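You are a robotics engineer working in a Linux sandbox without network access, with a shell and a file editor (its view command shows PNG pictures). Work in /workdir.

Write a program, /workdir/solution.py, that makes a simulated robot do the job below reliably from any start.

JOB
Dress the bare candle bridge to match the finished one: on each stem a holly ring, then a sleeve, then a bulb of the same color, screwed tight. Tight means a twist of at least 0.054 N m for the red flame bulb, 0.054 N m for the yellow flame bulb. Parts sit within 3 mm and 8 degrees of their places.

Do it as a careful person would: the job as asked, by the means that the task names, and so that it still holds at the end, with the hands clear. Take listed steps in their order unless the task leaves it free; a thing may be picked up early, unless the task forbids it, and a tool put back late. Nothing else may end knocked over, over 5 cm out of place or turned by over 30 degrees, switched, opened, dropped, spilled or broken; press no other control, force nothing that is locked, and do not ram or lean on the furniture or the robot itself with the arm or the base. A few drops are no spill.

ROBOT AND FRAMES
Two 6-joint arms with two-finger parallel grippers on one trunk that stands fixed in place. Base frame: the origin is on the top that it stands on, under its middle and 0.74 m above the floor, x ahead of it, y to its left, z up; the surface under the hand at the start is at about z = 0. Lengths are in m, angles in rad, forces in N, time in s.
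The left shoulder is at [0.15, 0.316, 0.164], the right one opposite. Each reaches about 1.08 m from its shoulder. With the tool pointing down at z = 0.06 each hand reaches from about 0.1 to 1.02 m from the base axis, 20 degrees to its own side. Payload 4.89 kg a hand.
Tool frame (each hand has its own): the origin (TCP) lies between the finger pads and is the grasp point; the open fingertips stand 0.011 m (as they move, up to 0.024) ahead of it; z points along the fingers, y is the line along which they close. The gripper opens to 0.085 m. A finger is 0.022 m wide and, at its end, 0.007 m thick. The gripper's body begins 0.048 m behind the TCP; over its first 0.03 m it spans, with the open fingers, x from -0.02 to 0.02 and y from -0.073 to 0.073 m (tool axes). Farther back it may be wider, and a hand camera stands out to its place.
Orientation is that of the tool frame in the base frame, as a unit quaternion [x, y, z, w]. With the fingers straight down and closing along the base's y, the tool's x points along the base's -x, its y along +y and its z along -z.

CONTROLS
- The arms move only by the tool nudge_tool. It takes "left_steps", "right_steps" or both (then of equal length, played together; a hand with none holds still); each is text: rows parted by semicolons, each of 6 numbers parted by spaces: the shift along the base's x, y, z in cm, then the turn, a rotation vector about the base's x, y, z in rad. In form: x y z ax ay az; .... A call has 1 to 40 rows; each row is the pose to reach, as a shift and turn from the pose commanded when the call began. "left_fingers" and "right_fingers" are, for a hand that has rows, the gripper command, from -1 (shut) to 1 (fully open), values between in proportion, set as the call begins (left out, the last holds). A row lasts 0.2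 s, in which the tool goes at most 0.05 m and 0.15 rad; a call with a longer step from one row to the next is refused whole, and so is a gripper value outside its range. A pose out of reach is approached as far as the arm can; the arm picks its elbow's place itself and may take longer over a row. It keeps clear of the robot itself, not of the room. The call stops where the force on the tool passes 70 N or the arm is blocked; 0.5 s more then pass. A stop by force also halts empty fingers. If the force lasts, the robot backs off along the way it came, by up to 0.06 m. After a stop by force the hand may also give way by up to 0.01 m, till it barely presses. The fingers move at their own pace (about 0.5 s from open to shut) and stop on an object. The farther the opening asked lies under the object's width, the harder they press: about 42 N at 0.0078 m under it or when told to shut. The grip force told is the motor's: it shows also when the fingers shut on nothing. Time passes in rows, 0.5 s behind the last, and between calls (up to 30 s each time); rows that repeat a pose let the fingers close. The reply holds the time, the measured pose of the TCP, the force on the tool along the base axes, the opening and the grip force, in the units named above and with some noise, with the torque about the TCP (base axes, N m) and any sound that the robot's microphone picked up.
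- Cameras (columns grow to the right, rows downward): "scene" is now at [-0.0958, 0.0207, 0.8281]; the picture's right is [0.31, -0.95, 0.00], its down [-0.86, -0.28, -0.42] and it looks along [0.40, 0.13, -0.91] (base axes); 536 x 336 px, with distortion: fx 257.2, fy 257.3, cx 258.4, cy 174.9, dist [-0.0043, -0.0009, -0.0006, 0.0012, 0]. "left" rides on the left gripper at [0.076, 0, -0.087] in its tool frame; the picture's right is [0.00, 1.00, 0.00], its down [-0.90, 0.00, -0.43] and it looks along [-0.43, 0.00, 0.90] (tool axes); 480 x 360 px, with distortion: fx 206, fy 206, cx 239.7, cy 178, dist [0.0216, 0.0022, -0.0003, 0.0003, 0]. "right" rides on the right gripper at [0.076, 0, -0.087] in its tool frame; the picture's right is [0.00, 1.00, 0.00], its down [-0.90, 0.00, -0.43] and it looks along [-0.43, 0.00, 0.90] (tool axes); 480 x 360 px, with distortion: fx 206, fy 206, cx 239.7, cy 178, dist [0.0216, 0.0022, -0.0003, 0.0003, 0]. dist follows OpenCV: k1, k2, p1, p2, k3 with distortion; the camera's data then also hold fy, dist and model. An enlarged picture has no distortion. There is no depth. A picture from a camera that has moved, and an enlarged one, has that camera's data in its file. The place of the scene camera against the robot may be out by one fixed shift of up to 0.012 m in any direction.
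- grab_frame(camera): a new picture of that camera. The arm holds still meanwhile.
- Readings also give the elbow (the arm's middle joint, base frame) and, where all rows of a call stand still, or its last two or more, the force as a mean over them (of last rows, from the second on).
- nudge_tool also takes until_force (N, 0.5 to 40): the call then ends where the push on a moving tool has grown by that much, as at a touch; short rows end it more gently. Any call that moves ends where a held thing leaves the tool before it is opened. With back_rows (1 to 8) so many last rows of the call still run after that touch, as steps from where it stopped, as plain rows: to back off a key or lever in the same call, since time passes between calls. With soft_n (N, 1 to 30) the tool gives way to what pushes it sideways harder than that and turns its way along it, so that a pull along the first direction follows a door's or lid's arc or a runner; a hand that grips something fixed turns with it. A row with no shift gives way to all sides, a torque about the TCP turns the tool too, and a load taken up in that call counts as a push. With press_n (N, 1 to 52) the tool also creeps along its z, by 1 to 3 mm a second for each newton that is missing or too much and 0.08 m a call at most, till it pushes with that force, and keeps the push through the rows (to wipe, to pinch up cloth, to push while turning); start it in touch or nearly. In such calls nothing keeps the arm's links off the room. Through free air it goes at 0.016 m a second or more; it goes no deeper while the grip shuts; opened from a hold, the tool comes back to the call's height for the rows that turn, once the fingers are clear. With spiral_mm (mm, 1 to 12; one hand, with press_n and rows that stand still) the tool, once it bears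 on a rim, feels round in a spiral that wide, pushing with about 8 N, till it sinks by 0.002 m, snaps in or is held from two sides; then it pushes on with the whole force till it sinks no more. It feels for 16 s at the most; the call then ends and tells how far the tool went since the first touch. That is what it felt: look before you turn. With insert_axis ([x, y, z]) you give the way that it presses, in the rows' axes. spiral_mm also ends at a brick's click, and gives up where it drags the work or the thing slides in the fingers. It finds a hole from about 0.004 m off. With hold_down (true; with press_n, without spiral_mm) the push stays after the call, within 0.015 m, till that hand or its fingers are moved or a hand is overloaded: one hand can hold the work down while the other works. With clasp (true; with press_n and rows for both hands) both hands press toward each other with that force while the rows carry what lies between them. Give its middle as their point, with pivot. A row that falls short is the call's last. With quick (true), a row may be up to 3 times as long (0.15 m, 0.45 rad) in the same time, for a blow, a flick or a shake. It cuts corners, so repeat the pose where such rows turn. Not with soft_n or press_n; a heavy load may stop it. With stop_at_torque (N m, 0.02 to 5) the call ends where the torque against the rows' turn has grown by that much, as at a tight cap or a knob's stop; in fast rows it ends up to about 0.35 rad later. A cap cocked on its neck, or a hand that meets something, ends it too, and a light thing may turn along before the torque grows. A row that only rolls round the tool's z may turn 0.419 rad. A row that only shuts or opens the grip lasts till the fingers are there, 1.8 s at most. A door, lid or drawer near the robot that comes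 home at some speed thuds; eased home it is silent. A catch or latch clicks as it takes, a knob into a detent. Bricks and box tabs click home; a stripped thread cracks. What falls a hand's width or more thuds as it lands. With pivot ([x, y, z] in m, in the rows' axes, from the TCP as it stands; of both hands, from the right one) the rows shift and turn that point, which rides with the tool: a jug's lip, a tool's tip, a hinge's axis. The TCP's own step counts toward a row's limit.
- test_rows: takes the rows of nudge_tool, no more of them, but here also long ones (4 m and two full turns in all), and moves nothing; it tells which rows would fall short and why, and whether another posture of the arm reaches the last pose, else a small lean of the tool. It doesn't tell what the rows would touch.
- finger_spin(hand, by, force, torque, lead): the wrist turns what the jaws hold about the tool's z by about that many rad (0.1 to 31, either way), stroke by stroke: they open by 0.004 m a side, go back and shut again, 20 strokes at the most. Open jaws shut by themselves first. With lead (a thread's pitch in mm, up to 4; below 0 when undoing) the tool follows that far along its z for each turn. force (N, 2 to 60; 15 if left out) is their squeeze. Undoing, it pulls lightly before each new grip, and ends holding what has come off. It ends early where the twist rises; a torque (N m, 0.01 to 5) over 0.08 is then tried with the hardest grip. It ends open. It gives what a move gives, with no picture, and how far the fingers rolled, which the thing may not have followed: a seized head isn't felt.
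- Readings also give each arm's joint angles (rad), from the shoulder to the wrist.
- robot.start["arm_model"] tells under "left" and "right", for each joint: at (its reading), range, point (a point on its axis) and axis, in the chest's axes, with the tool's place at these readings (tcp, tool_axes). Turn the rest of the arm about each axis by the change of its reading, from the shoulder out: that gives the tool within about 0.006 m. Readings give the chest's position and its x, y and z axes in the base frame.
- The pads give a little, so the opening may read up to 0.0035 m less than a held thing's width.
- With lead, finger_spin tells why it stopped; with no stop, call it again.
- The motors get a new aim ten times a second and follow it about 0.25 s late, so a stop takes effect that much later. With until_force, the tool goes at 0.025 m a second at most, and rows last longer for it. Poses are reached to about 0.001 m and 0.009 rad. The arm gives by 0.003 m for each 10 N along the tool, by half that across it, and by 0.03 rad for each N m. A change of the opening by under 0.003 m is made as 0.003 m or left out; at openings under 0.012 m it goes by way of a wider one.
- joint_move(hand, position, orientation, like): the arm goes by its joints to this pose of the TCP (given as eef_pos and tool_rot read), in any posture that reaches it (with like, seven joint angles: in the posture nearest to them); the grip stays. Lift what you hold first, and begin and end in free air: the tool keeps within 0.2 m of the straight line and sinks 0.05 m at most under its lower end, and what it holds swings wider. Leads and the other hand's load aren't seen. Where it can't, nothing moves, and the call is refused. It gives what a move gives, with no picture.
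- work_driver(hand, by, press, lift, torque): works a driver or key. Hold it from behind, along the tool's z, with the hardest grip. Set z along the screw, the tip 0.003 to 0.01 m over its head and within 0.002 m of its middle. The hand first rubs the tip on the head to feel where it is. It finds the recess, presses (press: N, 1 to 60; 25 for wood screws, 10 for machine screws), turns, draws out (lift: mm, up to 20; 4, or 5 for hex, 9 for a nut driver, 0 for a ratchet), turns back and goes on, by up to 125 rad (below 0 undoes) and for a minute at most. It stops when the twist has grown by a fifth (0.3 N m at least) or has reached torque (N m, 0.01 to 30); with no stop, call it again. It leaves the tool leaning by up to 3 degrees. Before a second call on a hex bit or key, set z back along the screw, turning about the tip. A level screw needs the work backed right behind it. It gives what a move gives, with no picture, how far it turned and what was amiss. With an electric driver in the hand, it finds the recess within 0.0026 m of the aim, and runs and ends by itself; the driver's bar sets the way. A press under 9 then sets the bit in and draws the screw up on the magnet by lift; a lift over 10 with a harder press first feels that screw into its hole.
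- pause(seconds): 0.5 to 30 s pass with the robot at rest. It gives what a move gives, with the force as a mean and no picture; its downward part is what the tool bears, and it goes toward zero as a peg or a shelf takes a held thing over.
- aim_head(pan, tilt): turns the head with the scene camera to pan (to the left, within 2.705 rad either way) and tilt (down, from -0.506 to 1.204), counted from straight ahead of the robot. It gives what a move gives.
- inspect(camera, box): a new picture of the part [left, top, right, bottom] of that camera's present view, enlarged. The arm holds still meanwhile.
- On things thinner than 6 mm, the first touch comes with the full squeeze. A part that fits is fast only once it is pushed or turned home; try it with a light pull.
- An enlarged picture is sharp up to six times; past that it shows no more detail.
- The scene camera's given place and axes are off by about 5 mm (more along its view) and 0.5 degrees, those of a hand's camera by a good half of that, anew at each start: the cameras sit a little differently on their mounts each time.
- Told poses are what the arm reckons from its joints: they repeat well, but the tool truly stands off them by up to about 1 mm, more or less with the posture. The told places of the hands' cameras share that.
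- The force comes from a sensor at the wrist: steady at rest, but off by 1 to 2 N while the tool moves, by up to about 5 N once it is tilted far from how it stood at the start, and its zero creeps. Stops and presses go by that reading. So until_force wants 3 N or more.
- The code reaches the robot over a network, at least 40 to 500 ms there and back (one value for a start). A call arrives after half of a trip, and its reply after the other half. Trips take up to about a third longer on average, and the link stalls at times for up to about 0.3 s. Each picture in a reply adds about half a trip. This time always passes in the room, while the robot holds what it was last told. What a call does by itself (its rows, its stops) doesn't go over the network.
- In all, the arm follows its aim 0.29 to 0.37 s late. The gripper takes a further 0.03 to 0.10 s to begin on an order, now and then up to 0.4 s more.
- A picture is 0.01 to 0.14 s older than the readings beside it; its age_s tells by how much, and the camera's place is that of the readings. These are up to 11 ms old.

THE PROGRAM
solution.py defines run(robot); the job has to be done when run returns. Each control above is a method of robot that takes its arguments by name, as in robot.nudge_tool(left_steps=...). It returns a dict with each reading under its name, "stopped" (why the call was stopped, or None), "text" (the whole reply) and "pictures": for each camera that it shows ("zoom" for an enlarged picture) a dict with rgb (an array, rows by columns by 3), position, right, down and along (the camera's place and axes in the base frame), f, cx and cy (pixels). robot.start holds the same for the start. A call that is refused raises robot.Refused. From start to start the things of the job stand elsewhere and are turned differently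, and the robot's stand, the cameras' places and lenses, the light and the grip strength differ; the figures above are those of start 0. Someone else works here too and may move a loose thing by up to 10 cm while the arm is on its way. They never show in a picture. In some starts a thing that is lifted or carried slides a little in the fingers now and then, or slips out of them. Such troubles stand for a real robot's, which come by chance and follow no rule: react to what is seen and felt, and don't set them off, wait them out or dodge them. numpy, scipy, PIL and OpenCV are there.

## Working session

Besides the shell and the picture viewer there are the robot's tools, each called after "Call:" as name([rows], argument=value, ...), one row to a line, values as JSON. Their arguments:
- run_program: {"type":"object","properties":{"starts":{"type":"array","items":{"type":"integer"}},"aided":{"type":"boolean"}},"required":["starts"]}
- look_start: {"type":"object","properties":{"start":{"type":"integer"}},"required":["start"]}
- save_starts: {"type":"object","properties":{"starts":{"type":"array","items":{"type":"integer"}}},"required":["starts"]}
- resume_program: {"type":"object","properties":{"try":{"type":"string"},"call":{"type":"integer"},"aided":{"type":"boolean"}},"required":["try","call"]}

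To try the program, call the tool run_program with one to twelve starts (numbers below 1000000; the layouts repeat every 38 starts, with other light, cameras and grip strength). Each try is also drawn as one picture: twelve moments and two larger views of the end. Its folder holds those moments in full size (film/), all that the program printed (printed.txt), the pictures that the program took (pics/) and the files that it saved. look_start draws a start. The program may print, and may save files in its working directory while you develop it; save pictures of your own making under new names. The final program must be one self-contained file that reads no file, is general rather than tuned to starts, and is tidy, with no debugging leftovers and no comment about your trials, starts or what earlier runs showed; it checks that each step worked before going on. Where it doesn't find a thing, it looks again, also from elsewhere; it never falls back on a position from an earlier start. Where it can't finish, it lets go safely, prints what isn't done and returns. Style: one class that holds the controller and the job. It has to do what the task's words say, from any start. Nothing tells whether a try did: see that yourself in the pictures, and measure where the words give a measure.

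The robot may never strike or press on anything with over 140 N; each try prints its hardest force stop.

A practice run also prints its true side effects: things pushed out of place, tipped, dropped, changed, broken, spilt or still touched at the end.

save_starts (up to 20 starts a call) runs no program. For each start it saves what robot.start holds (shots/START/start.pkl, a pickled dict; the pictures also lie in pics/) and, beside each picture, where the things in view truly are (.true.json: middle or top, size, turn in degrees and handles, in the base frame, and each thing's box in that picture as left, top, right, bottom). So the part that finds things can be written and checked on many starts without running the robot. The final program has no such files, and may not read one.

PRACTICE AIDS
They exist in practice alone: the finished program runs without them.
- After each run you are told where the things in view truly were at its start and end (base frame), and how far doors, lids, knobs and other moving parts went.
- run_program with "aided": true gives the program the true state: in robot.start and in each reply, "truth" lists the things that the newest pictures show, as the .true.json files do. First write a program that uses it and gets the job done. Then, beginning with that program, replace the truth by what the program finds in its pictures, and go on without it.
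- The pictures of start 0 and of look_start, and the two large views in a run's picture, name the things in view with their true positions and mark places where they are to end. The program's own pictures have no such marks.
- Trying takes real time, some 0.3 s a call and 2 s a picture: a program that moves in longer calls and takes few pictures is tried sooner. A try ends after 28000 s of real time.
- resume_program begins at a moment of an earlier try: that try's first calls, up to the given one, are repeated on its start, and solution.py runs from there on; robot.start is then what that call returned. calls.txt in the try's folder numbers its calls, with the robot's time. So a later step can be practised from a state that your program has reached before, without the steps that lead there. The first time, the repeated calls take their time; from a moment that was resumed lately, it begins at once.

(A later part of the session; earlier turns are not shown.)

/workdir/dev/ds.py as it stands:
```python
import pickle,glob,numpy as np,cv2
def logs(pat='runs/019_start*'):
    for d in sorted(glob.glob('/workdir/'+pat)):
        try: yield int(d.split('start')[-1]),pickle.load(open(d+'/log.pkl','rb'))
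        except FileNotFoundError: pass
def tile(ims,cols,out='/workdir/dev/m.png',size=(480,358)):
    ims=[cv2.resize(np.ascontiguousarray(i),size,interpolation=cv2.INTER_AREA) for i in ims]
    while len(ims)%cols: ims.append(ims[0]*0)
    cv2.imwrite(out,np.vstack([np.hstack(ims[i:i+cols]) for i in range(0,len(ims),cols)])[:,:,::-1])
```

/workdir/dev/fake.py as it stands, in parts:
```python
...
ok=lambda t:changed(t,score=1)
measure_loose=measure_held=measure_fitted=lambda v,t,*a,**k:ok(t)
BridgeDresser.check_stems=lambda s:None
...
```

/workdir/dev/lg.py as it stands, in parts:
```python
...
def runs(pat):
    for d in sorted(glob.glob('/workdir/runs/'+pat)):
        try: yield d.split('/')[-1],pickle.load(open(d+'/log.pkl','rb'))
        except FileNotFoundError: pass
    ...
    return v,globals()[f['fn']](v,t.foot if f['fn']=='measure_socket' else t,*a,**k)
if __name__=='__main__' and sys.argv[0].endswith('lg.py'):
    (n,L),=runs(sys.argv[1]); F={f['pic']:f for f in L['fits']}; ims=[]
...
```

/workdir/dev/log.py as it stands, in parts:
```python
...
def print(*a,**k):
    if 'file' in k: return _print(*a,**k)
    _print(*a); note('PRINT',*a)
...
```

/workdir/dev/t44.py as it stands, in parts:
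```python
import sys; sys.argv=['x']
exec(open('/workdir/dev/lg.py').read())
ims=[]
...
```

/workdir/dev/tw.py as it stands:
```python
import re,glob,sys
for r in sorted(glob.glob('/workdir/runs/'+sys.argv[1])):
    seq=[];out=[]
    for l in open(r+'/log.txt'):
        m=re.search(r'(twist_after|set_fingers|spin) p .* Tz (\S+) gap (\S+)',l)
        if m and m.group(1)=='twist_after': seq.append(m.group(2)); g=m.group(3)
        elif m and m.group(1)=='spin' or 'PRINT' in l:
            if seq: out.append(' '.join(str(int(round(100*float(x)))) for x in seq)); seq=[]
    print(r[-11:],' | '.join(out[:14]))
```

Call:
run_program(starts=[36,37,42,47,60,61,67,71,73,39,40,44])

```text
start 36: the program ran to its end; ended at 816 s after 304 calls; force stops 0; side effects: none; picture: runs/037_start36/film.png
truly, at the start (base frame, m): bare candle bridge middle [0.423, -0.074, 0.071], turned -152.0 degrees; holly ring middle [0.167, 0.212, 0.006], turned -119.0 degrees; short candle sleeve middle [0.466, 0.094, 0.03], turned 31.0 degrees; holly ring middle [0.235, 0.112, 0.006], turned 80.0 degrees; tall candle sleeve middle [0.256, 0.226, 0.043], turned -80.0 degrees; holly ring middle [0.466, 0.221, 0.006], turned -178.0 degrees; short candle sleeve middle [0.261, -0.082, 0.03], turned 47.0 degrees; red flame bulb middle [0.404, -0.326, 0.011], turned -149.0 degrees; yellow flame bulb middle [0.43, -0.223, 0.011], turned -19.0 degrees; red flame bulb middle [0.18, -0.01, 0.011], turned 122.0 degrees; peg board middle [0.38, 0.18, 0.013], turned -90.0 degrees; finished candle bridge middle [0.61, -0.08, 0.093], turned -90.0 degrees; bulb holder middle [0.31, -0.34, 0.01], turned -90.0 degrees
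truly, at the end (base frame, m): bare candle bridge middle [0.423, -0.073, 0.071], turned -152.0 degrees; holly ring middle [0.348, -0.113, 0.03], turned -148.0 degrees; short candle sleeve middle [0.347, -0.113, 0.066], turned -15.0 degrees; holly ring middle [0.498, -0.034, 0.03], turned -145.0 degrees; tall candle sleeve middle [0.422, -0.073, 0.099], turned -20.0 degrees; holly ring middle [0.423, -0.073, 0.05], turned -179.0 degrees; short candle sleeve middle [0.498, -0.034, 0.066], turned 106.0 degrees; red flame bulb middle [0.498, -0.033, 0.113], turned 88.0 degrees; yellow flame bulb middle [0.423, -0.073, 0.158], turned 46.0 degrees; red flame bulb middle [0.348, -0.113, 0.113], turned 90.0 degrees
The bulb on stem 1 is tight at 0.31 N m.
The bulb on stem 3 is tight at 0.14 N m.
The bulb on stem 2 is tight at 0.12 N m.

start 37: the program ran to its end; ended at 949 s after 345 calls; force stops 0; side effects: none; picture: runs/037_start37/film.png
truly, at the start (base frame, m): bare candle bridge middle [0.322, -0.055, 0.071], turned -84.0 degrees; holly ring middle [0.118, 0.227, 0.006], turned 154.0 degrees; short candle sleeve middle [0.226, -0.009, 0.03], turned 87.0 degrees; holly ring middle [0.492, 0.027, 0.006], turned -179.0 degrees; tall candle sleeve middle [0.368, 0.284, 0.043], turned -136.0 degrees; holly ring middle [0.477, -0.056, 0.006], turned 122.0 degrees; short candle sleeve middle [0.298, 0.318, 0.03], turned 75.0 degrees; red flame bulb middle [0.195, -0.33, 0.011], turned -95.0 degrees; yellow flame bulb middle [0.408, -0.314, 0.011], turned 60.0 degrees; finished candle bridge middle [0.61, -0.08, 0.093], turned -90.0 degrees; peg board middle [0.38, 0.18, 0.013], turned -90.0 degrees; bulb holder middle [0.31, -0.34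, 0.01], turned -90.0 degrees
truly, at the end (base frame, m): bare candle bridge middle [0.322, -0.055, 0.071], turned -84.0 degrees; holly ring middle [0.322, -0.055, 0.05], turned -175.0 degrees; short candle sleeve middle [0.313, 0.03, 0.066], turned 176.0 degrees; holly ring middle [0.313, 0.03, 0.03], turned -45.0 degrees; tall candle sleeve middle [0.322, -0.054, 0.099], turned -105.0 degrees; holly ring middle [0.331, -0.14, 0.03], turned 2.0 degrees; short candle sleeve middle [0.331, -0.14, 0.066], turned 32.0 degrees; red flame bulb middle [0.331, -0.139, 0.113], turned -15.0 degrees; yellow flame bulb middle [0.322, -0.055, 0.158], turned -91.0 degrees; red flame bulb middle [0.313, 0.03, 0.113], turned -12.0 degrees
Trying again: the fingers did not get hold of the bulb.
Trying again: the bulb is no longer where it was.
The bulb on stem 1 is tight at 0.14 N m.
The bulb on stem 3 is tight at 0.12 N m.
The bulb on stem 2 is tight at 0.20 N m.

start 42: the program ran to its end; ended at 1006 s after 329 calls; force stops 0; side effects: none; picture: runs/037_start42/film.png
truly, at the start (base frame, m): bare candle bridge middle [0.277, -0.044, 0.071], turned -170.0 degrees; holly ring middle [0.486, 0.331, 0.006], turned 53.0 degrees; short candle sleeve middle [0.582, 0.146, 0.03], turned 145.0 degrees; holly ring middle [0.141, 0.183, 0.006], turned 69.0 degrees; tall candle sleeve middle [0.248, 0.255, 0.011], turned 62.0 degrees; holly ring middle [0.192, 0.36, 0.006], turned 31.0 degrees; short candle sleeve middle [0.105, 0.032, 0.03], turned -121.0 degrees; red flame bulb middle [0.379, -0.3, 0.011], turned 78.0 degrees; yellow flame bulb middle [0.327, -0.147, 0.011], turned -133.0 degrees; red flame bulb middle [0.161, -0.16, 0.011],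 turned -43.0 degrees; finished candle bridge middle [0.61, -0.08, 0.093], turned -90.0 degrees; peg board middle [0.328, 0.156, 0.013], turned -76.0 degrees; bulb holder middle [0.31, -0.34, 0.01], turned -90.0 degrees
truly, at the end (base frame, m): bare candle bridge middle [0.277, -0.045, 0.071], turned -170.0 degrees; holly ring middle [0.361, -0.03, 0.03], turned 82.0 degrees; short candle sleeve middle [0.194, -0.06, 0.066], turned 6.0 degrees; holly ring middle [0.193, -0.061, 0.03], turned -6.0 degrees; tall candle sleeve middle [0.277, -0.045, 0.099], turned 62.0 degrees; holly ring middle [0.277, -0.045, 0.05], turned 45.0 degrees; short candle sleeve middle [0.361, -0.03, 0.066], turned -152.0 degrees; red flame bulb middle [0.361, -0.03, 0.113], turned -75.0 degrees; yellow flame bulb middle [0.277, -0.045, 0.158], turned -45.0 degrees; red flame bulb middle [0.193, -0.06, 0.113], turned -58.0 degrees
The bulb on stem 1 is tight at 0.30 N m.
The bulb on stem 3 is tight at 0.16 N m.
The bulb on stem 2 is tight at 0.12 N m.

start 47: the program ran to its end; ended at 999 s after 373 calls; force stops 0; side effects: none; picture: runs/037_start47/film.png
truly, at the start (base frame, m): bare candle bridge middle [0.28, -0.13, 0.071], turned -90.0 degrees; holly ring middle [0.107, -0.041, 0.006], turned -154.0 degrees; short candle sleeve middle [0.317, 0.244, 0.011], turned -98.0 degrees; holly ring middle [0.286, 0.047, 0.006], turned 4.0 degrees; tall candle sleeve middle [0.109, 0.215, 0.043], turned -123.0 degrees; holly ring middle [0.097, -0.147, 0.006], turned 125.0 degrees; short candle sleeve middle [0.383, -0.092, 0.03], turned -90.0 degrees; red flame bulb middle [0.382, -0.229, 0.011], turned -40.0 degrees; yellow flame bulb middle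 [0.391, -0.157, 0.011], turned -175.0 degrees; red flame bulb middle [0.194, -0.066, 0.011], turned 41.0 degrees; finished candle bridge middle [0.56, -0.13, 0.093], turned -90.0 degrees; bulb holder middle [0.26, -0.39, 0.01], turned -90.0 degrees; peg board middle [0.243, 0.186, 0.013], turned -95.0 degrees
truly, at the end (base frame, m): bare candle bridge middle [0.279, -0.129, 0.071], turned -90.0 degrees; holly ring middle [0.279, -0.044, 0.03], turned -34.0 degrees; short candle sleeve middle [0.279, -0.044, 0.066], turned 121.0 degrees; holly ring middle [0.279, -0.129, 0.05], turned 1.0 degrees; tall candle sleeve middle [0.279, -0.13, 0.099], turned -166.0 degrees; holly ring middle [0.28, -0.214, 0.03], turned 95.0 degrees; short candle sleeve middle [0.279, -0.214, 0.066], turned -133.0 degrees; red flame bulb middle [0.279, -0.044, 0.113], turned 31.0 degrees; yellow flame bulb middle [0.279, -0.129, 0.158], turned 16.0 degrees; red flame bulb middle [0.279, -0.214, 0.113], turned 7.0 degrees
One view is left out: the left arm does not get there
One view is left out: the left arm does not get there
One view is left out: the left arm does not get there
One view is left out: the left arm does not get there
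Trying again: the views of the bare bridge's stems do not agree.
One view is left out: the left arm does not get there
One view is left out: the left arm does not get there
One view is left out: the left arm does not get there
Trying again: no sleeve that is still needed was found within reach.
The bulb on stem 3 is tight at 0.24 N m.
The bulb on stem 1 is tight at 0.14 N m.
The bulb on stem 2 is tight at 0.21 N m.

start 60: the program ran to its end; ended at 1096 s after 367 calls; force stops 0; side effects: none; picture: runs/037_start60/film.png
truly, at the start (base frame, m): bare candle bridge middle [0.424, -0.199, 0.071], turned 85.0 degrees; holly ring middle [0.265, 0.219, 0.006], turned 109.0 degrees; short candle sleeve middle [0.289, 0.069, 0.03], turned 147.0 degrees; holly ring middle [0.389, -0.024, 0.006], turned -107.0 degrees; tall candle sleeve middle [0.329, -0.089, 0.043], turned -17.0 degrees; holly ring middle [0.175, 0.147, 0.006], turned 139.0 degrees; short candle sleeve middle [0.362, 0.25, 0.04], turned -30.0 degrees; red flame bulb middle [0.278, -0.23, 0.011], turned 167.0 degrees; red flame bulb middle [0.191, -0.031, 0.011], turned -135.0 degrees; finished candle bridge middle [0.61, -0.08, 0.093], turned -90.0 degrees; peg board middle [0.386, 0.201, 0.013], turned -65.0 degrees; bulb holder middle [0.31, -0.34, 0.01], turned -90.0 degrees
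truly, at the end (base frame, m): bare candle bridge middle [0.423, -0.199, 0.071], turned 85.0 degrees; holly ring middle [0.415, -0.283, 0.03], turned 62.0 degrees; short candle sleeve middle [0.416, -0.284, 0.066], turned 70.0 degrees; holly ring middle [0.423, -0.199, 0.05], turned -137.0 degrees; tall candle sleeve middle [0.424, -0.199, 0.099], turned -31.0 degrees; holly ring middle [0.431, -0.115, 0.03], turned -115.0 degrees; short candle sleeve middle [0.432, -0.115, 0.066], turned 16.0 degrees; red flame bulb middle [0.431, -0.115, 0.113], turned 86.0 degrees; yellow flame bulb middle [0.423, -0.199, 0.158], turned 164.0 degrees; red flame bulb middle [0.415, -0.284, 0.113], turned 151.0 degrees
Trying again: the bulbs of the finished bridge were not seen.
The bulb on stem 1 is tight at 0.16 N m.
The bulb on stem 3 is tight at 0.13 N m.
The bulb on stem 2 is tight at 0.13 N m.

start 61: the program ran to its end; ended at 1511 s after 556 calls; force stops 0; side effects: none; picture: runs/037_start61/film.png
truly, at the start (base frame, m): bare candle bridge middle [0.232, 0.032, 0.071], turned -88.0 degrees; holly ring middle [0.028, 0.251, 0.006], turned -103.0 degrees; short candle sleeve middle [0.094, 0.001, 0.03], turned -109.0 degrees; holly ring middle [0.424, 0.158, 0.006], turned 0.0 degrees; tall candle sleeve middle [0.32, 0.289, 0.011], turned -121.0 degrees; holly ring middle [0.021, 0.155, 0.006], turned 172.0 degrees; short candle sleeve middle [0.321, 0.431, 0.03], turned -128.0 degrees; red flame bulb middle [0.339, 0.148, 0.011], turned 98.0 degrees; yellow flame bulb middle [0.337, -0.009, 0.011], turned 149.0 degrees; red flame bulb middle [0.202, -0.37, 0.011], turned 153.0 degrees; finished candle bridge middle [0.51, 0.02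, 0.093], turned -90.0 degrees; peg board middle [0.234, 0.307, 0.013], turned -118.0 degrees
truly, at the end (base frame, m): bare candle bridge middle [0.232, 0.031, 0.071], turned -88.0 degrees; holly ring middle [0.229, 0.116, 0.03], turned 46.0 degrees; short candle sleeve middle [0.235, -0.054, 0.066], turned -125.0 degrees; holly ring middle [0.232, 0.031, 0.05], turned -15.0 degrees; tall candle sleeve middle [0.232, 0.032, 0.099], turned -28.0 degrees; holly ring middle [0.235, -0.054, 0.03], turned 142.0 degrees; short candle sleeve middle [0.229, 0.116, 0.066], turned -53.0 degrees; red flame bulb middle [0.229, 0.116, 0.113], turned 31.0 degrees; yellow flame bulb middle [0.232, 0.031, 0.158], turned -30.0 degrees; red flame bulb middle [0.235, -0.054, 0.113], turned -90.0 degrees
Trying again: no ring that is still needed was found within reach.
Trying again: the sleeve was not seen on its seat.
Trying again: no sleeve that is still needed was found within reach.
Trying again: no sleeve that is still needed was found within reach.
Trying again: no sleeve that is still needed was found within reach.
Trying again: no sleeve that is still needed was found within reach.
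Trying again: no sleeve that is still needed was found within reach.
Trying again: no sleeve that is still needed was found within reach.
The bulb on stem 1 is tight at 0.21 N m.
The bulb on stem 3 is tight at 0.18 N m.
The bulb on stem 2 is tight at 0.13 N m.

start 67: the program ran to its end; ended at 1009 s after 369 calls; force stops 0; side effects: none; picture: runs/037_start67/film.png
truly, at the start (base frame, m): bare candle bridge middle [0.286, -0.13, 0.071], turned -87.0 degrees; holly ring middle [0.091, -0.054, 0.006], turned -79.0 degrees; short candle sleeve middle [0.166, 0.109, 0.012], turned -99.0 degrees; holly ring middle [0.082, 0.162, 0.006], turned 166.0 degrees; tall candle sleeve middle [0.36, -0.065, 0.043], turned 6.0 degrees; holly ring middle [0.166, -0.116, 0.006], turned -172.0 degrees; short candle sleeve middle [0.005, 0.193, 0.03], turned 87.0 degrees; yellow flame bulb middle [0.396, -0.326, 0.011], turned 61.0 degrees; red flame bulb middle [0.411, -0.409, 0.011], turned -55.0 degrees; finished candle bridge middle [0.56, -0.13, 0.093], turned -90.0 degrees; bulb holder middle [0.26, -0.39, 0.01], turned -90.0 degrees
truly, at the end (base frame, m): bare candle bridge middle [0.286, -0.129, 0.071], turned -86.0 degrees; holly ring middle [0.28, -0.044, 0.03], turned 58.0 degrees; short candle sleeve middle [0.28, -0.044, 0.066], turned -152.0 degrees; holly ring middle [0.285, -0.129, 0.05], turned 167.0 degrees; tall candle sleeve middle [0.285, -0.129, 0.099], turned 6.0 degrees; holly ring middle [0.291, -0.214, 0.03], turned 52.0 degrees; short candle sleeve middle [0.291, -0.214, 0.066], turned 132.0 degrees; red flame bulb middle [0.28, -0.045, 0.113], turned -94.0 degrees; yellow flame bulb middle [0.286, -0.129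, 0.158], turned -31.0 degrees; red flame bulb middle [0.291, -0.214, 0.113], turned -1.0 degrees
Trying again: the ring is no longer where it was.
Trying again: the ring is no longer where it was.
The bulb on stem 1 is tight at 0.16 N m.
The bulb on stem 2 is tight at 0.14 N m.
The bulb on stem 3 is tight at 0.25 N m.

start 71: the program ran to its end; ended at 1061 s after 356 calls; force stops 0; side effects: none; picture: runs/037_start71/film.png
truly, at the start (base frame, m): bare candle bridge middle [0.26, -0.114, 0.071], turned -134.0 degrees; short candle sleeve middle [0.22, 0.203, 0.03], turned 120.0 degrees; holly ring middle [0.38, 0.082, 0.006], turned 13.0 degrees; tall candle sleeve middle [0.293, 0.303, 0.011], turned -73.0 degrees; holly ring middle [0.376, 0.328, 0.006], turned -135.0 degrees; short candle sleeve middle [0.127, 0.156, 0.03], turned 78.0 degrees; red flame bulb middle [0.423, -0.188, 0.011], turned -83.0 degrees; yellow flame bulb middle [0.363, -0.286, 0.011], turned 67.0 degrees; red flame bulb middle [0.292, -0.32, 0.011], turned 179.0 degrees; finished candle bridge middle [0.51, -0.08, 0.093], turned -90.0 degrees; peg board middle [0.28, 0.18, 0.013], turned -90.0 degrees
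truly, at the end (base frame, m): bare candle bridge middle [0.26, -0.113, 0.071], turned -135.0 degrees; holly ring middle [0.2, -0.174, 0.03], turned 64.0 degrees; short candle sleeve middle [0.2, -0.174, 0.066], turned 59.0 degrees; holly ring middle [0.259, -0.114, 0.05], turned -30.0 degrees; tall candle sleeve middle [0.26, -0.113, 0.099], turned 149.0 degrees; holly ring middle [0.319, -0.052, 0.03], turned -105.0 degrees; short candle sleeve middle [0.319, -0.053, 0.066], turned 138.0 degrees; red flame bulb middle [0.32, -0.053, 0.113], turned 30.0 degrees; yellow flame bulb middle [0.26, -0.113, 0.158], turned -76.0 degrees; red flame bulb middle [0.2, -0.174, 0.113], turned -22.0 degrees
Trying again: the ring is no longer where it was.
Trying again: the ring is no longer where it was.
The bulb on stem 1 is tight at 0.33 N m.
The bulb on stem 2 is tight at 0.12 N m.
The bulb on stem 3 is tight at 0.21 N m.

start 73: the program ran to its end; ended at 974 s after 330 calls; force stops 0; side effects: none; picture: runs/037_start73/film.png
truly, at the start (base frame, m): bare candle bridge middle [0.301, 0.033, 0.071], turned -87.0 degrees; holly ring middle [0.285, 0.427, 0.006], turned 24.0 degrees; short candle sleeve middle [0.38, -0.043, 0.03], turned -37.0 degrees; holly ring middle [0.344, 0.252, 0.006], turned -100.0 degrees; tall candle sleeve middle [0.408, 0.148, 0.012], turned 162.0 degrees; holly ring middle [0.487, 0.012, 0.006], turned 156.0 degrees; short candle sleeve middle [0.197, 0.192, 0.03], turned -86.0 degrees; red flame bulb middle [0.462, 0.047, 0.011], turned 82.0 degrees; yellow flame bulb middle [0.193, -0.215, 0.011], turned 49.0 degrees; finished candle bridge middle [0.61, 0.02, 0.093], turned -90.0 degrees; peg board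 middle [0.431, 0.279, 0.013], turned -87.0 degrees; bulb holder middle [0.31, -0.24, 0.01], turned -90.0 degrees
truly, at the end (base frame, m): bare candle bridge middle [0.301, 0.034, 0.071], turned -87.0 degrees; holly ring middle [0.301, 0.034, 0.05], turned 19.0 degrees; short candle sleeve middle [0.297, 0.119, 0.066], turned -51.0 degrees; holly ring middle [0.297, 0.119, 0.03], turned -26.0 degrees; tall candle sleeve middle [0.301, 0.034, 0.099], turned 15.0 degrees; holly ring middle [0.306, -0.051, 0.03], turned -68.0 degrees; short candle sleeve middle [0.305, -0.051, 0.066], turned -56.0 degrees; red flame bulb middle [0.306, -0.051, 0.113], turned 45.0 degrees; yellow flame bulb middle [0.301, 0.034, 0.158], turned -105.0 degrees; red flame bulb middle [0.297, 0.118, 0.113], turned -17.0 degrees
Trying again: the ring is no longer where it was.
Trying again: the ring is no longer where it was.
The bulb on stem 1 is tight at 0.12 N m.
The bulb on stem 3 is tight at 0.26 N m.
The bulb on stem 2 is tight at 0.24 N m.

start 39: the program ran to its end; ended at 947 s after 326 calls; force stops 0; side effects: none; picture: runs/037_start39/film.png
truly, at the start (base frame, m): bare candle bridge middle [0.24, -0.019, 0.071], turned -144.0 degrees; holly ring middle [0.292, 0.186, 0.006], turned -76.0 degrees; short candle sleeve middle [0.134, 0.224, 0.03], turned -53.0 degrees; holly ring middle [0.474, 0.351, 0.006], turned -20.0 degrees; tall candle sleeve middle [0.308, 0.346, 0.043], turned -126.0 degrees; holly ring middle [0.458, -0.023, 0.006], turned 164.0 degrees; short candle sleeve middle [0.523, 0.072, 0.03], turned -21.0 degrees; red flame bulb middle [0.096, -0.235, 0.011], turned 99.0 degrees; yellow flame bulb middle [0.376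, -0.117, 0.011], turned 92.0 degrees; red flame bulb middle [0.275, -0.177, 0.011], turned 160.0 degrees; finished candle bridge middle [0.61, -0.03, 0.093], turned -90.0 degrees; peg board middle [0.38, 0.23, 0.013], turned -90.0 degrees; bulb holder middle [0.31, -0.29, 0.01], turned -90.0 degrees
truly, at the end (base frame, m): bare candle bridge middle [0.24, -0.02, 0.071], turned -144.0 degrees; holly ring middle [0.171, -0.07, 0.03], turned 164.0 degrees; short candle sleeve middle [0.309, 0.029, 0.066], turned -37.0 degrees; holly ring middle [0.309, 0.029, 0.03], turned 24.0 degrees; tall candle sleeve middle [0.24, -0.02, 0.099], turned -66.0 degrees; holly ring middle [0.24, -0.021, 0.05], turned 150.0 degrees; short candle sleeve middle [0.171, -0.07, 0.066], turned -36.0 degrees; red flame bulb middle [0.309, 0.029, 0.113], turned -161.0 degrees; yellow flame bulb middle [0.24, -0.02, 0.158], turned -60.0 degrees; red flame bulb middle [0.171, -0.07, 0.113], turned -48.0 degrees
The bulb on stem 1 is tight at 0.16 N m.
The bulb on stem 2 is tight at 0.16 N m.
The bulb on stem 3 is tight at 0.13 N m.

start 40: the program ran to its end; ended at 982 s after 354 calls; force stops 0; side effects: none; picture: runs/037_start40/film.png
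truly, at the start (base frame, m): bare candle bridge middle [0.258, -0.137, 0.071], turned 172.0 degrees; holly ring middle [0.358, 0.325, 0.006], turned -132.0 degrees; short candle sleeve middle [0.455, 0.132, 0.03], turned 116.0 degrees; holly ring middle [0.528, 0.227, 0.006], turned 76.0 degrees; tall candle sleeve middle [0.331, 0.349, 0.043], turned -85.0 degrees; holly ring middle [0.272, 0.183, 0.006], turned -23.0 degrees; short candle sleeve middle [0.201, 0.025, 0.03], turned 145.0 degrees; red flame bulb middle [0.41, -0.452, 0.011], turned -140.0 degrees; yellow flame bulb middle [0.406, -0.267, 0.011], turned -124.0 degrees; red flame bulb middle [0.242, -0.266, 0.011], turned -164.0 degrees; finished candle bridge middle [0.61, -0.08, 0.093], turned -90.0 degrees; peg board middle [0.38, 0.18, 0.013], turned -90.0 degrees
truly, at the end (base frame, m): bare candle bridge middle [0.258, -0.137, 0.071], turned 171.0 degrees; holly ring middle [0.258, -0.137, 0.05], turned 153.0 degrees; short candle sleeve middle [0.174, -0.124, 0.066], turned 70.0 degrees; holly ring middle [0.343, -0.15, 0.03], turned 30.0 degrees; tall candle sleeve middle [0.259, -0.137, 0.099], turned -40.0 degrees; holly ring middle [0.175, -0.124, 0.03], turned -143.0 degrees; short candle sleeve middle [0.343, -0.15, 0.066], turned 159.0 degrees; red flame bulb middle [0.342, -0.149, 0.113], turned -61.0 degrees; yellow flame bulb middle [0.258, -0.137, 0.158], turned -31.0 degrees; red flame bulb middle [0.174, -0.124, 0.113], turned 119.0 degrees
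The bulb on stem 1 is tight at 0.17 N m.
The bulb on stem 2 is tight at 0.12 N m.
The bulb on stem 3 is tight at 0.18 N m.

start 44: the program ran to its end; ended at 862 s after 319 calls; force stops 0; side effects: none; picture: runs/037_start44/film.png
truly, at the start (base frame, m): bare candle bridge middle [0.402, 0.154, 0.071], turned -160.0 degrees; holly ring middle [0.194, 0.192, 0.006], turned 50.0 degrees; short candle sleeve middle [0.454, 0.339, 0.03], turned 171.0 degrees; holly ring middle [0.449, 0.458, 0.006], turned 7.0 degrees; tall candle sleeve middle [0.323, 0.288, 0.043], turned 75.0 degrees; holly ring middle [0.297, -0.03, 0.006], turned -97.0 degrees; short candle sleeve middle [0.141, 0.105, 0.03], turned 32.0 degrees; red flame bulb middle [0.136, 0.033, 0.011], turned 67.0 degrees; yellow flame bulb middle [0.397, -0.255, 0.011], turned 69.0 degrees; red flame bulb middle [0.442, -0.333, 0.011], turned 52.0 degrees; finished candle bridge middle [0.61, 0.07, 0.093], turned -90.0 degrees; peg board middle [0.38, 0.33, 0.013], turned -90.0 degrees; bulb holder middle [0.31, -0.19, 0.01], turned -90.0 degrees
truly, at the end (base frame, m): bare candle bridge middle [0.402, 0.155, 0.071], turned -160.0 degrees; holly ring middle [0.323, 0.126, 0.03], turned -56.0 degrees; short candle sleeve middle [0.322, 0.127, 0.066], turned 111.0 degrees; holly ring middle [0.482, 0.184, 0.03], turned 81.0 degrees; tall candle sleeve middle [0.402, 0.155, 0.099], turned 120.0 degrees; holly ring middle [0.402, 0.156, 0.05], turned -112.0 degrees; short candle sleeve middle [0.482, 0.184, 0.066], turned 33.0 degrees; red flame bulb middle [0.322, 0.126, 0.113], turned -76.0 degrees; yellow flame bulb middle [0.402, 0.155, 0.158], turned -46.0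 degrees; red flame bulb middle [0.482, 0.184, 0.113], turned 46.0 degrees
Trying again: the fingers did not get hold of the ring.
Trying again: the ring is no longer where it was.
The bulb on stem 1 is tight at 0.27 N m.
The bulb on stem 3 is tight at 0.17 N m.
The bulb on stem 2 is tight at 0.14 N m.
```

```bash
cd /workdir; grep -n -B7 -A12 "not seen on its seat" runs/037_start61/log.txt | cut -c1-190; grep -E "check_stems sleeve|PRINT|survey" runs/037_start61/log.txt | cut -c1-150 | head -40
```

```text
143- 474.3   #220 lower_onto p [235.4, 32.6, 209.0] F [0.8, 1.5, 1.6] Tz 0.07 gap 0.0237
144- 474.3   depth 10.7 True off -0.6
145- 478.4   #221 slip_on p [234.5, 32.9, 141.3] F [1.1, 1.6, 1.4] Tz 0.08 gap 0.0237
146- 480.4   #222 slip_on p [234.3, 32.9, 134.5] F [1.9, 1.5, 2.7] Tz 0.07 gap 0.0237 stopped in row 7 (right hand): the force on the tool changed by as much as was asked; the commanded pose
147- 482.2   #223 set_fingers p [234.3, 32.9, 134.5] F [1.0, 1.8, 2.0] Tz 0.08 gap 0.0331
148- 483.5   fit slip_on sleeve pic 86 score 0.36 at [231.6, 31.2, 104.8] dfoot [-0.2, -0.0, 6.3] daxis 0.4 z 1.000
149- 485.4   #226 set_fingers p [234.2, 32.3, 174.1] F [0.9, 2.0, 1.0] Tz 0.1 gap 0.0331
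150: 485.4 PRINT Trying again: the sleeve was not seen on its seat.
151- 485.4 #226 survey right
152- 549.2 #249 check_stems left
153- 557.4   fit check_stems bulb pic 97 score 0.12 at [233.9, -53.9, 115.9] dfoot [-0.5, -0.7, 2.9] daxis 0.7 z 1.000
154- 557.4   fit check_stems sleeve pic 98 score 0.35 at [232.2, 33.1, 103.6] dfoot [-1.8, 1.7, 5.2] daxis 3.1 z 0.998
155- 557.4   fit check_stems bulb pic 99 score 0.18 at [228.5, 115.6, 114.3] dfoot [-0.5, -0.8, 1.3] daxis 0.6 z 1.000
156- 557.4   bare [231.7, 31.5, 0.0] 1.61 9 fin [508.5, 21.0, 0.0] 0.72 ['red', 'yellow', 'red'] boards 2
157- 557.4   part bulb red 0.057 [338.7, 146.9, 11.0] [0.13, -0.99, -0.0] 0.92
158- 557.4   part bulb red 0.057 [200.3, -371.1, 11.0] [0.89, -0.45, 0.0] 0.92
159- 557.4   part bulb yellow 0.057 [334.2, -9.8, 11.0] [0.86, -0.51, -0.0] 0.86
160- 557.4 PRINT Trying again: no sleeve that is still needed was found within reach.
161- 557.4 #253 survey left
162- 622.1 #276 check_stems right
   0.0 #0 survey left
 216.8 PRINT Trying again: no ring that is still needed was found within reach.
 216.8 #99 survey left
 292.7   fit check_stems sleeve pic 56 score 0.31 at [235.0, -53.1, 59.6] dfoot [0.9, -0.2, -6.4] daxis 1.3 z 1.000
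 292.7   fit check_stems sleeve pic 58 score 0.26 at [228.3, 116.0, 61.1] dfoot [-0.4, -0.5, -4.9] daxis 0.4 z 1.000
 485.4 PRINT Trying again: the sleeve was not seen on its seat.
 485.4 #226 survey right
 557.4   fit check_stems sleeve pic 98 score 0.35 at [232.2, 33.1, 103.6] dfoot [-1.8, 1.7, 5.2] daxis 3.1 z 0.998
 557.4 PRINT Trying again: no sleeve that is still needed was found within reach.
 557.4 #253 survey left
 631.2   fit check_stems sleeve pic 111 score 0.44 at [233.2, 30.8, 102.7] dfoot [0.4, -0.1, 4.2] daxis 1.7 z 1.000
 631.2 PRINT Trying again: no sleeve that is still needed was found within reach.
 631.2 #280 survey right
 702.5   fit check_stems sleeve pic 124 score 0.38 at [232.6, 33.2, 104.5] dfoot [-1.2, 2.0, 6.1] daxis 2.9 z 0.999
 702.5 PRINT Trying again: no sleeve that is still needed was found within reach.
 702.5 #307 survey left
 777.8   fit check_stems sleeve pic 137 score 0.49 at [232.4, 31.7, 104.0] dfoot [-1.5, 2.1, 5.6] daxis 3.9 z 0.998
 777.8 PRINT Trying again: no sleeve that is still needed was found within reach.
 777.8 #334 survey right
 854.3   fit check_stems sleeve pic 150 score 0.34 at [232.3, 33.1, 104.1] dfoot [-1.6, 1.8, 5.7] daxis 3.0 z 0.999
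 854.3 PRINT Trying again: no sleeve that is still needed was found within reach.
 854.3 #361 survey left
 930.2   fit check_stems sleeve pic 163 score 0.36 at [232.4, 31.2, 103.2] dfoot [-1.1, 1.2, 4.7] daxis 3.1 z 0.999
 930.2 PRINT Trying again: no sleeve that is still needed was found within reach.
 930.2 #388 survey right
1003.0   fit check_stems sleeve pic 176 score 0.51 at [229.1, 32.7, 91.8] dfoot [-1.5, 2.9, -6.7] daxis 2.7 z 0.999
1160.9 PRINT The bulb on stem 1 is tight at 0.21 N m.
1317.8 PRINT The bulb on stem 3 is tight at 0.18 N m.
1502.0 PRINT The bulb on stem 2 is tight at 0.13 N m.
```

```bash
cd /workdir && head -40 runs/037_start47/log.txt | grep -v " part " | cut -c1-170; for s in 67 71 73 44 37; do echo == $s; grep -B3 -E "no longer|not get hold" runs/037_start$s/log.txt | cut -c1-170; done; python3 dev/tw.py '037_*' | cut -c1-260
```

```text
   0.0 #0 survey left
  69.3   bare [277.5, -132.0, 0.0] 1.57 0.83 fin [564.0, -126.0, 0.0] 0.71 ['red', 'yellow', 'red'] boards 2
  69.3 #24 calibrate right
  96.9   mount [3.2, 0.3, 7.8, -2.3, 1.2, 0.6] bare [279.2, -129.5, 0.0]
 105.1 #41 calibrate left
 105.1 PRINT One view is left out: the left arm does not get there
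 105.1 PRINT One view is left out: the left arm does not get there
 105.1 PRINT One view is left out: the left arm does not get there
 105.1 PRINT One view is left out: the left arm does not get there
 105.1 PRINT Trying again: the views of the bare bridge's stems do not agree.
 105.1 #41 survey left
 105.1 PRINT One view is left out: the left arm does not get there
 105.1 PRINT One view is left out: the left arm does not get there
 105.1 PRINT One view is left out: the left arm does not get there
 164.0 #56 check_stems right
 170.7   fit check_stems ring pic 29 score 0.06 at [280.9, -215.1, 30.2] dfoot [1.3, -0.6, 0.2] daxis 0.2 z 1.000
 170.7   fit check_stems ring pic 30 score 0.04 at [277.6, -129.1, 51.0] dfoot [-1.6, 0.4, 1.0] daxis 0.1 z 1.000
 170.7   fit check_stems ring pic 31 score 0.04 at [277.9, -45.2, 30.2] dfoot [-1.0, -0.7, 0.2] daxis 0.1 z 1.000
 170.7   bare [279.2, -129.5, 0.0] 1.57 9 fin [559.5, -127.5, 0.0] 0.74 ['red', 'yellow', 'red'] boards 2
 178.1 #61 calibrate left
 204.7   mount [3.4, -0.8, -1.0, 2.4, 1.0, 0.3] bare [279.1, -129.7, 0.0]
 204.7 #77 examine left ('ring', None, 0.012, [96.0, -147.5, 6.0], [-0.0, -0.0, 1.0])
== 67
 140.6   fit examine ring pic 35 score 0.98 at [81.8, 162.3, 7.3] dfoot [0.2, 0.6, 1.3] daxis 0.7 z 1.000
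 140.6 #61 pick left ('ring', None, 0.012, [81.8, 162.3, 6.0], [0.01, -0.01, 1.0])
 147.0   fit pick ring pic 36 score 0.00 at [81.8, 162.3, 6.0] dfoot [0.1, -0.1, 12.0] daxis 180.0 z -1.000
 147.0 PRINT Trying again: the ring is no longer where it was.
--
 230.9   #103 set_fingers p [281.5, -38.6, 48.2] F [-0.8, 0.9, 0.9] Tz 0.08 gap 0.0592
 232.7   fit slip_on ring pic 48 score 1.00 at [280.1, -44.3, 31.5] dfoot [0.2, 0.2, 1.5] daxis 0.9 z 1.000
 232.7 #105 examine left ('ring', None, 0.012, [81.8, 162.3, 6.0], [0.01, -0.01, 1.0])
 237.9 PRINT Trying again: the ring is no longer where it was.
== 71
 235.4   fit examine ring pic 47 score 0.98 at [379.6, 81.1, 7.1] dfoot [0.1, 0.7, 1.1] daxis 0.7 z 1.000
 235.4 #102 pick left ('ring', None, 0.012, [379.6, 81.1, 6.0], [0.0, -0.01, 1.0])
 240.5   fit pick ring pic 48 score 0.00 at [379.6, 81.1, 6.0] dfoot [0.1, -0.1, 12.0] daxis 180.0 z -1.000
 240.5 PRINT Trying again: the ring is no longer where it was.
 240.5 #104 examine left ('ring', None, 0.012, [379.6, 81.1, 6.0], [0.0, -0.01, 1.0])
 244.9 PRINT Trying again: the ring is no longer where it was.
== 73
 251.3   fit examine ring pic 47 score 1.00 at [286.3, 426.8, 7.3] dfoot [-0.1, 1.8, 1.3] daxis 0.8 z 1.000
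 251.3 #102 pick left ('ring', None, 0.012, [286.3, 426.8, 6.0], [0.01, -0.01, 1.0])
 256.6   fit pick ring pic 48 score 0.00 at [286.3, 426.8, 6.0] dfoot [0.1, -0.1, 12.0] daxis 180.0 z -1.000
 256.6 PRINT Trying again: the ring is no longer where it was.
 256.6 #104 examine left ('ring', None, 0.012, [286.3, 426.8, 6.0], [0.01, -0.01, 1.0])
 261.1 PRINT Trying again: the ring is no longer where it was.
== 44
 229.5   #108 pick p [302.3, -31.6, 24.0] F [-0.8, 0.1, -0.1] Tz 0.02 gap 0.0597
 231.2   #109 set_fingers p [302.3, -31.6, 24.1] F [-0.9, 0.0, 0.4] Tz 0.01 gap 0.0447
 232.9   #110 set_fingers p [302.3, -31.6, 24.1] F [-1.0, 0.0, -0.1] Tz 0.02 gap 0.0597
 235.7 PRINT Trying again: the fingers did not get hold of the ring.
 235.7 #112 examine left ('ring', None, 0.012, [295.8, -30.3, 6.0], [0.01, -0.0, 1.0])
 239.6 PRINT Trying again: the ring is no longer where it was.
== 37
 390.1   #190 pick p [196.8, -323.0, 27.2] F [0.2, 1.0, -0.8] Tz -0.02 gap 0.0333
 391.8   #191 set_fingers p [196.8, -323.0, 27.1] F [0.3, 1.0, -0.6] Tz -0.02 gap 0.0163
 393.6   #192 set_fingers p [196.8, -323.0, 27.1] F [0.3, 0.9, -0.8] Tz -0.03 gap 0.0314
 396.4 PRINT Trying again: the fingers did not get hold of the bulb.
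 396.4 #194 examine left ('bulb', 'red', 0.057, [196.1, -330.1, 11.0], [0.08, 1.0, -0.0])
 403.0 PRINT Trying again: the bulb is no longer where it was.
037_start36 2 3 3 11 12 12 12 13 12 13 38 34 31 | 3 3 2 9 10 10 10 11 10 13 12 10 19 17 14 | 2 3 3 4 5 8 7 8 9 5 9 9 21 15 14
037_start37 0 0 0 7 9 9 9 11 9 11 8 16 14 12 | -4 -3 -4 5 9 8 8 | -1 -2 -1 8 8 10 10 11 10 10 7 7 7 26 19 18
037_start39 0 1 1 7 8 10 9 9 9 9 9 8 19 17 16 | -1 -1 -1 9 9 10 8 11 9 9 11 10 10 10 9 21 14 15 | 0 0 0 9 8 9 4 8 8 8 8 18 13 11
037_start40 -1 0 -2 8 8 8 9 9 10 8 8 19 16 14 | 0 -1 0 7 6 8 7 8 10 9 8 9 9 15 11 10 15 10 8 15 12 9 | -1 -1 0 9 9 9 11 9 8 10 10 10 10 20 17 16
037_start42 0 0 0 9 9 9 11 9 10 11 9 32 30 28 | -1 -1 -1 8 8 9 8 9 10 10 9 8 32 15 14 | 2 2 2 9 9 8 9 9 9 11 5 5 7 5 5 9 16 10 8 21 14 13
037_start44 -2 -2 -2 6 5 7 6 7 9 8 7 8 8 30 25 23 | 0 0 0 9 8 7 7 8 8 8 7 22 17 15 | -3 -3 -3 6 6 6 7 6 7 7 8 15 11 10
037_start47 -2 -2 -3 6 23 22 20 | -2 -3 -3 2 4 3 1 2 2 3 5 5 2 14 11 7 | -1 -2 -1 2 3 7 7 6 -3 7 5 16 6 7 23 20 12
037_start60 -3 -3 -2 6 5 7 7 7 8 7 7 28 13 10 | -2 -2 -3 6 6 8 7 7 7 9 9 11 11 10 | -2 -1 -2 8 7 8 7 8 8 3 8 5 5 2 13 11 11
037_start61 1 1 1 10 9 1 10 9 11 10 11 22 21 23 | 1 1 2 8 8 11 9 11 13 12 11 11 12 10 11 22 19 18 | 3 3 2 7 7 8 10 8 9 10 8 8 8 12 15 10 9 5 7 12 16 9 9 16 14 13 20 16 15
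037_start67 -3 -3 -3 6 7 7 8 8 7 7 7 6 16 13 13 | 0 -1 0 8 8 7 9 9 9 9 9 8 15 11 9 15 10 9 13 8 8 12 8 7 12 8 6 4 8 8 16 14 10 | -1 -1 -1 8 9 2 9 9 9 9 11 10 9 26 24 23
037_start71 0 1 1 11 11 11 40 34 33 | 0 0 0 9 9 11 11 10 11 10 12 12 12 | 1 0 1 10 11 11 11 10 10 11 10 22 22 20
037_start73 2 3 3 7 10 11 11 10 10 9 9 9 18 15 12 | 1 1 1 7 9 11 12 27 11 11 30 27 25 | 0 0 0 8 8 9 11 10 11 9 11 12 8 8 28 24 22
```

```bash
cd /workdir && python3 dev/lg.py 037_start61 86 98 111 137 176 56 58 97; python3 - <<'E'
exec(open('/workdir/dev/lg.py').read().replace("__name__=='__main__'","False"))
import collections
D=collections.defaultdict(list)
for n,L in list(runs('028_*'))+list(runs('030_*'))+list(runs('037_*')):
    for f in L['fits']:
        if f['fn']=='measure_fitted': D[f['who'],f['after']['kind']].append((round(float(f['after']['score']),2),n[:3]+n[9:],f['pic']))
for k,v in D.items():
    v.sort(); print(k,len(v),v[:5],'...',v[-5:])
E
```

```text
('slip_on', 'ring') 106 [(0.88, '03761', 64), (0.89, '03031', 67), (0.9, '03028', 67), (0.92, '03032', 70), (0.92, '03760', 61)] ... [(1.0, '03761', 45), (1.0, '03767', 48), (1.0, '03771', 39), (1.0, '03771', 45), (1.0, '03773', 45)]
('slip_on', 'sleeve') 100 [(0.36, '03761', 86), (0.74, '02811', 63), (0.76, '03025', 109), (0.79, '02818', 69), (0.79, '0288', 66)] ... [(0.88, '02816', 63), (0.88, '03747', 77), (0.89, '02817', 72), (0.89, '02821', 69), (0.89, '03739', 63)]
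('tighten', 'bulb') 96 [(0.39, '02810', 91), (0.39, '03739', 75), (0.4, '02817', 84), (0.43, '02811', 137), (0.45, '02810', 81)] ... [(0.79, '03744', 91), (0.79, '03767', 89), (0.81, '03031', 138), (0.82, '03033', 133), (0.84, '02812', 81)]
('check_stems', 'sleeve') 102 [(0.1, '03019', 87), (0.15, '02813', 137), (0.15, '03032', 84), (0.16, '03024', 59), (0.17, '02813', 85)] ... [(0.36, '03761', 163), (0.38, '03761', 124), (0.44, '03761', 111), (0.49, '03761', 137), (0.51, '03761', 176)]
('check_stems', 'ring') 51 [(0.03, '03027', 164), (0.04, '03027', 86), (0.04, '03033', 49), (0.04, '03747', 30), (0.04, '03747', 31)] ... [(0.1, '02813', 190), (0.11, '03025', 60), (0.12, '03033', 47), (0.14, '03026', 49), (0.16, '03032', 55)]
('check_stems', 'bulb') 62 [(0.09, '03031', 125), (0.09, '03034', 125), (0.1, '03030', 97), (0.11, '03024', 93), (0.11, '03024', 173)] ... [(0.17, '03761', 177), (0.18, '03761', 99), (0.18, '03761', 151), (0.21, '03032', 138), (0.25, '03028', 93)]
```

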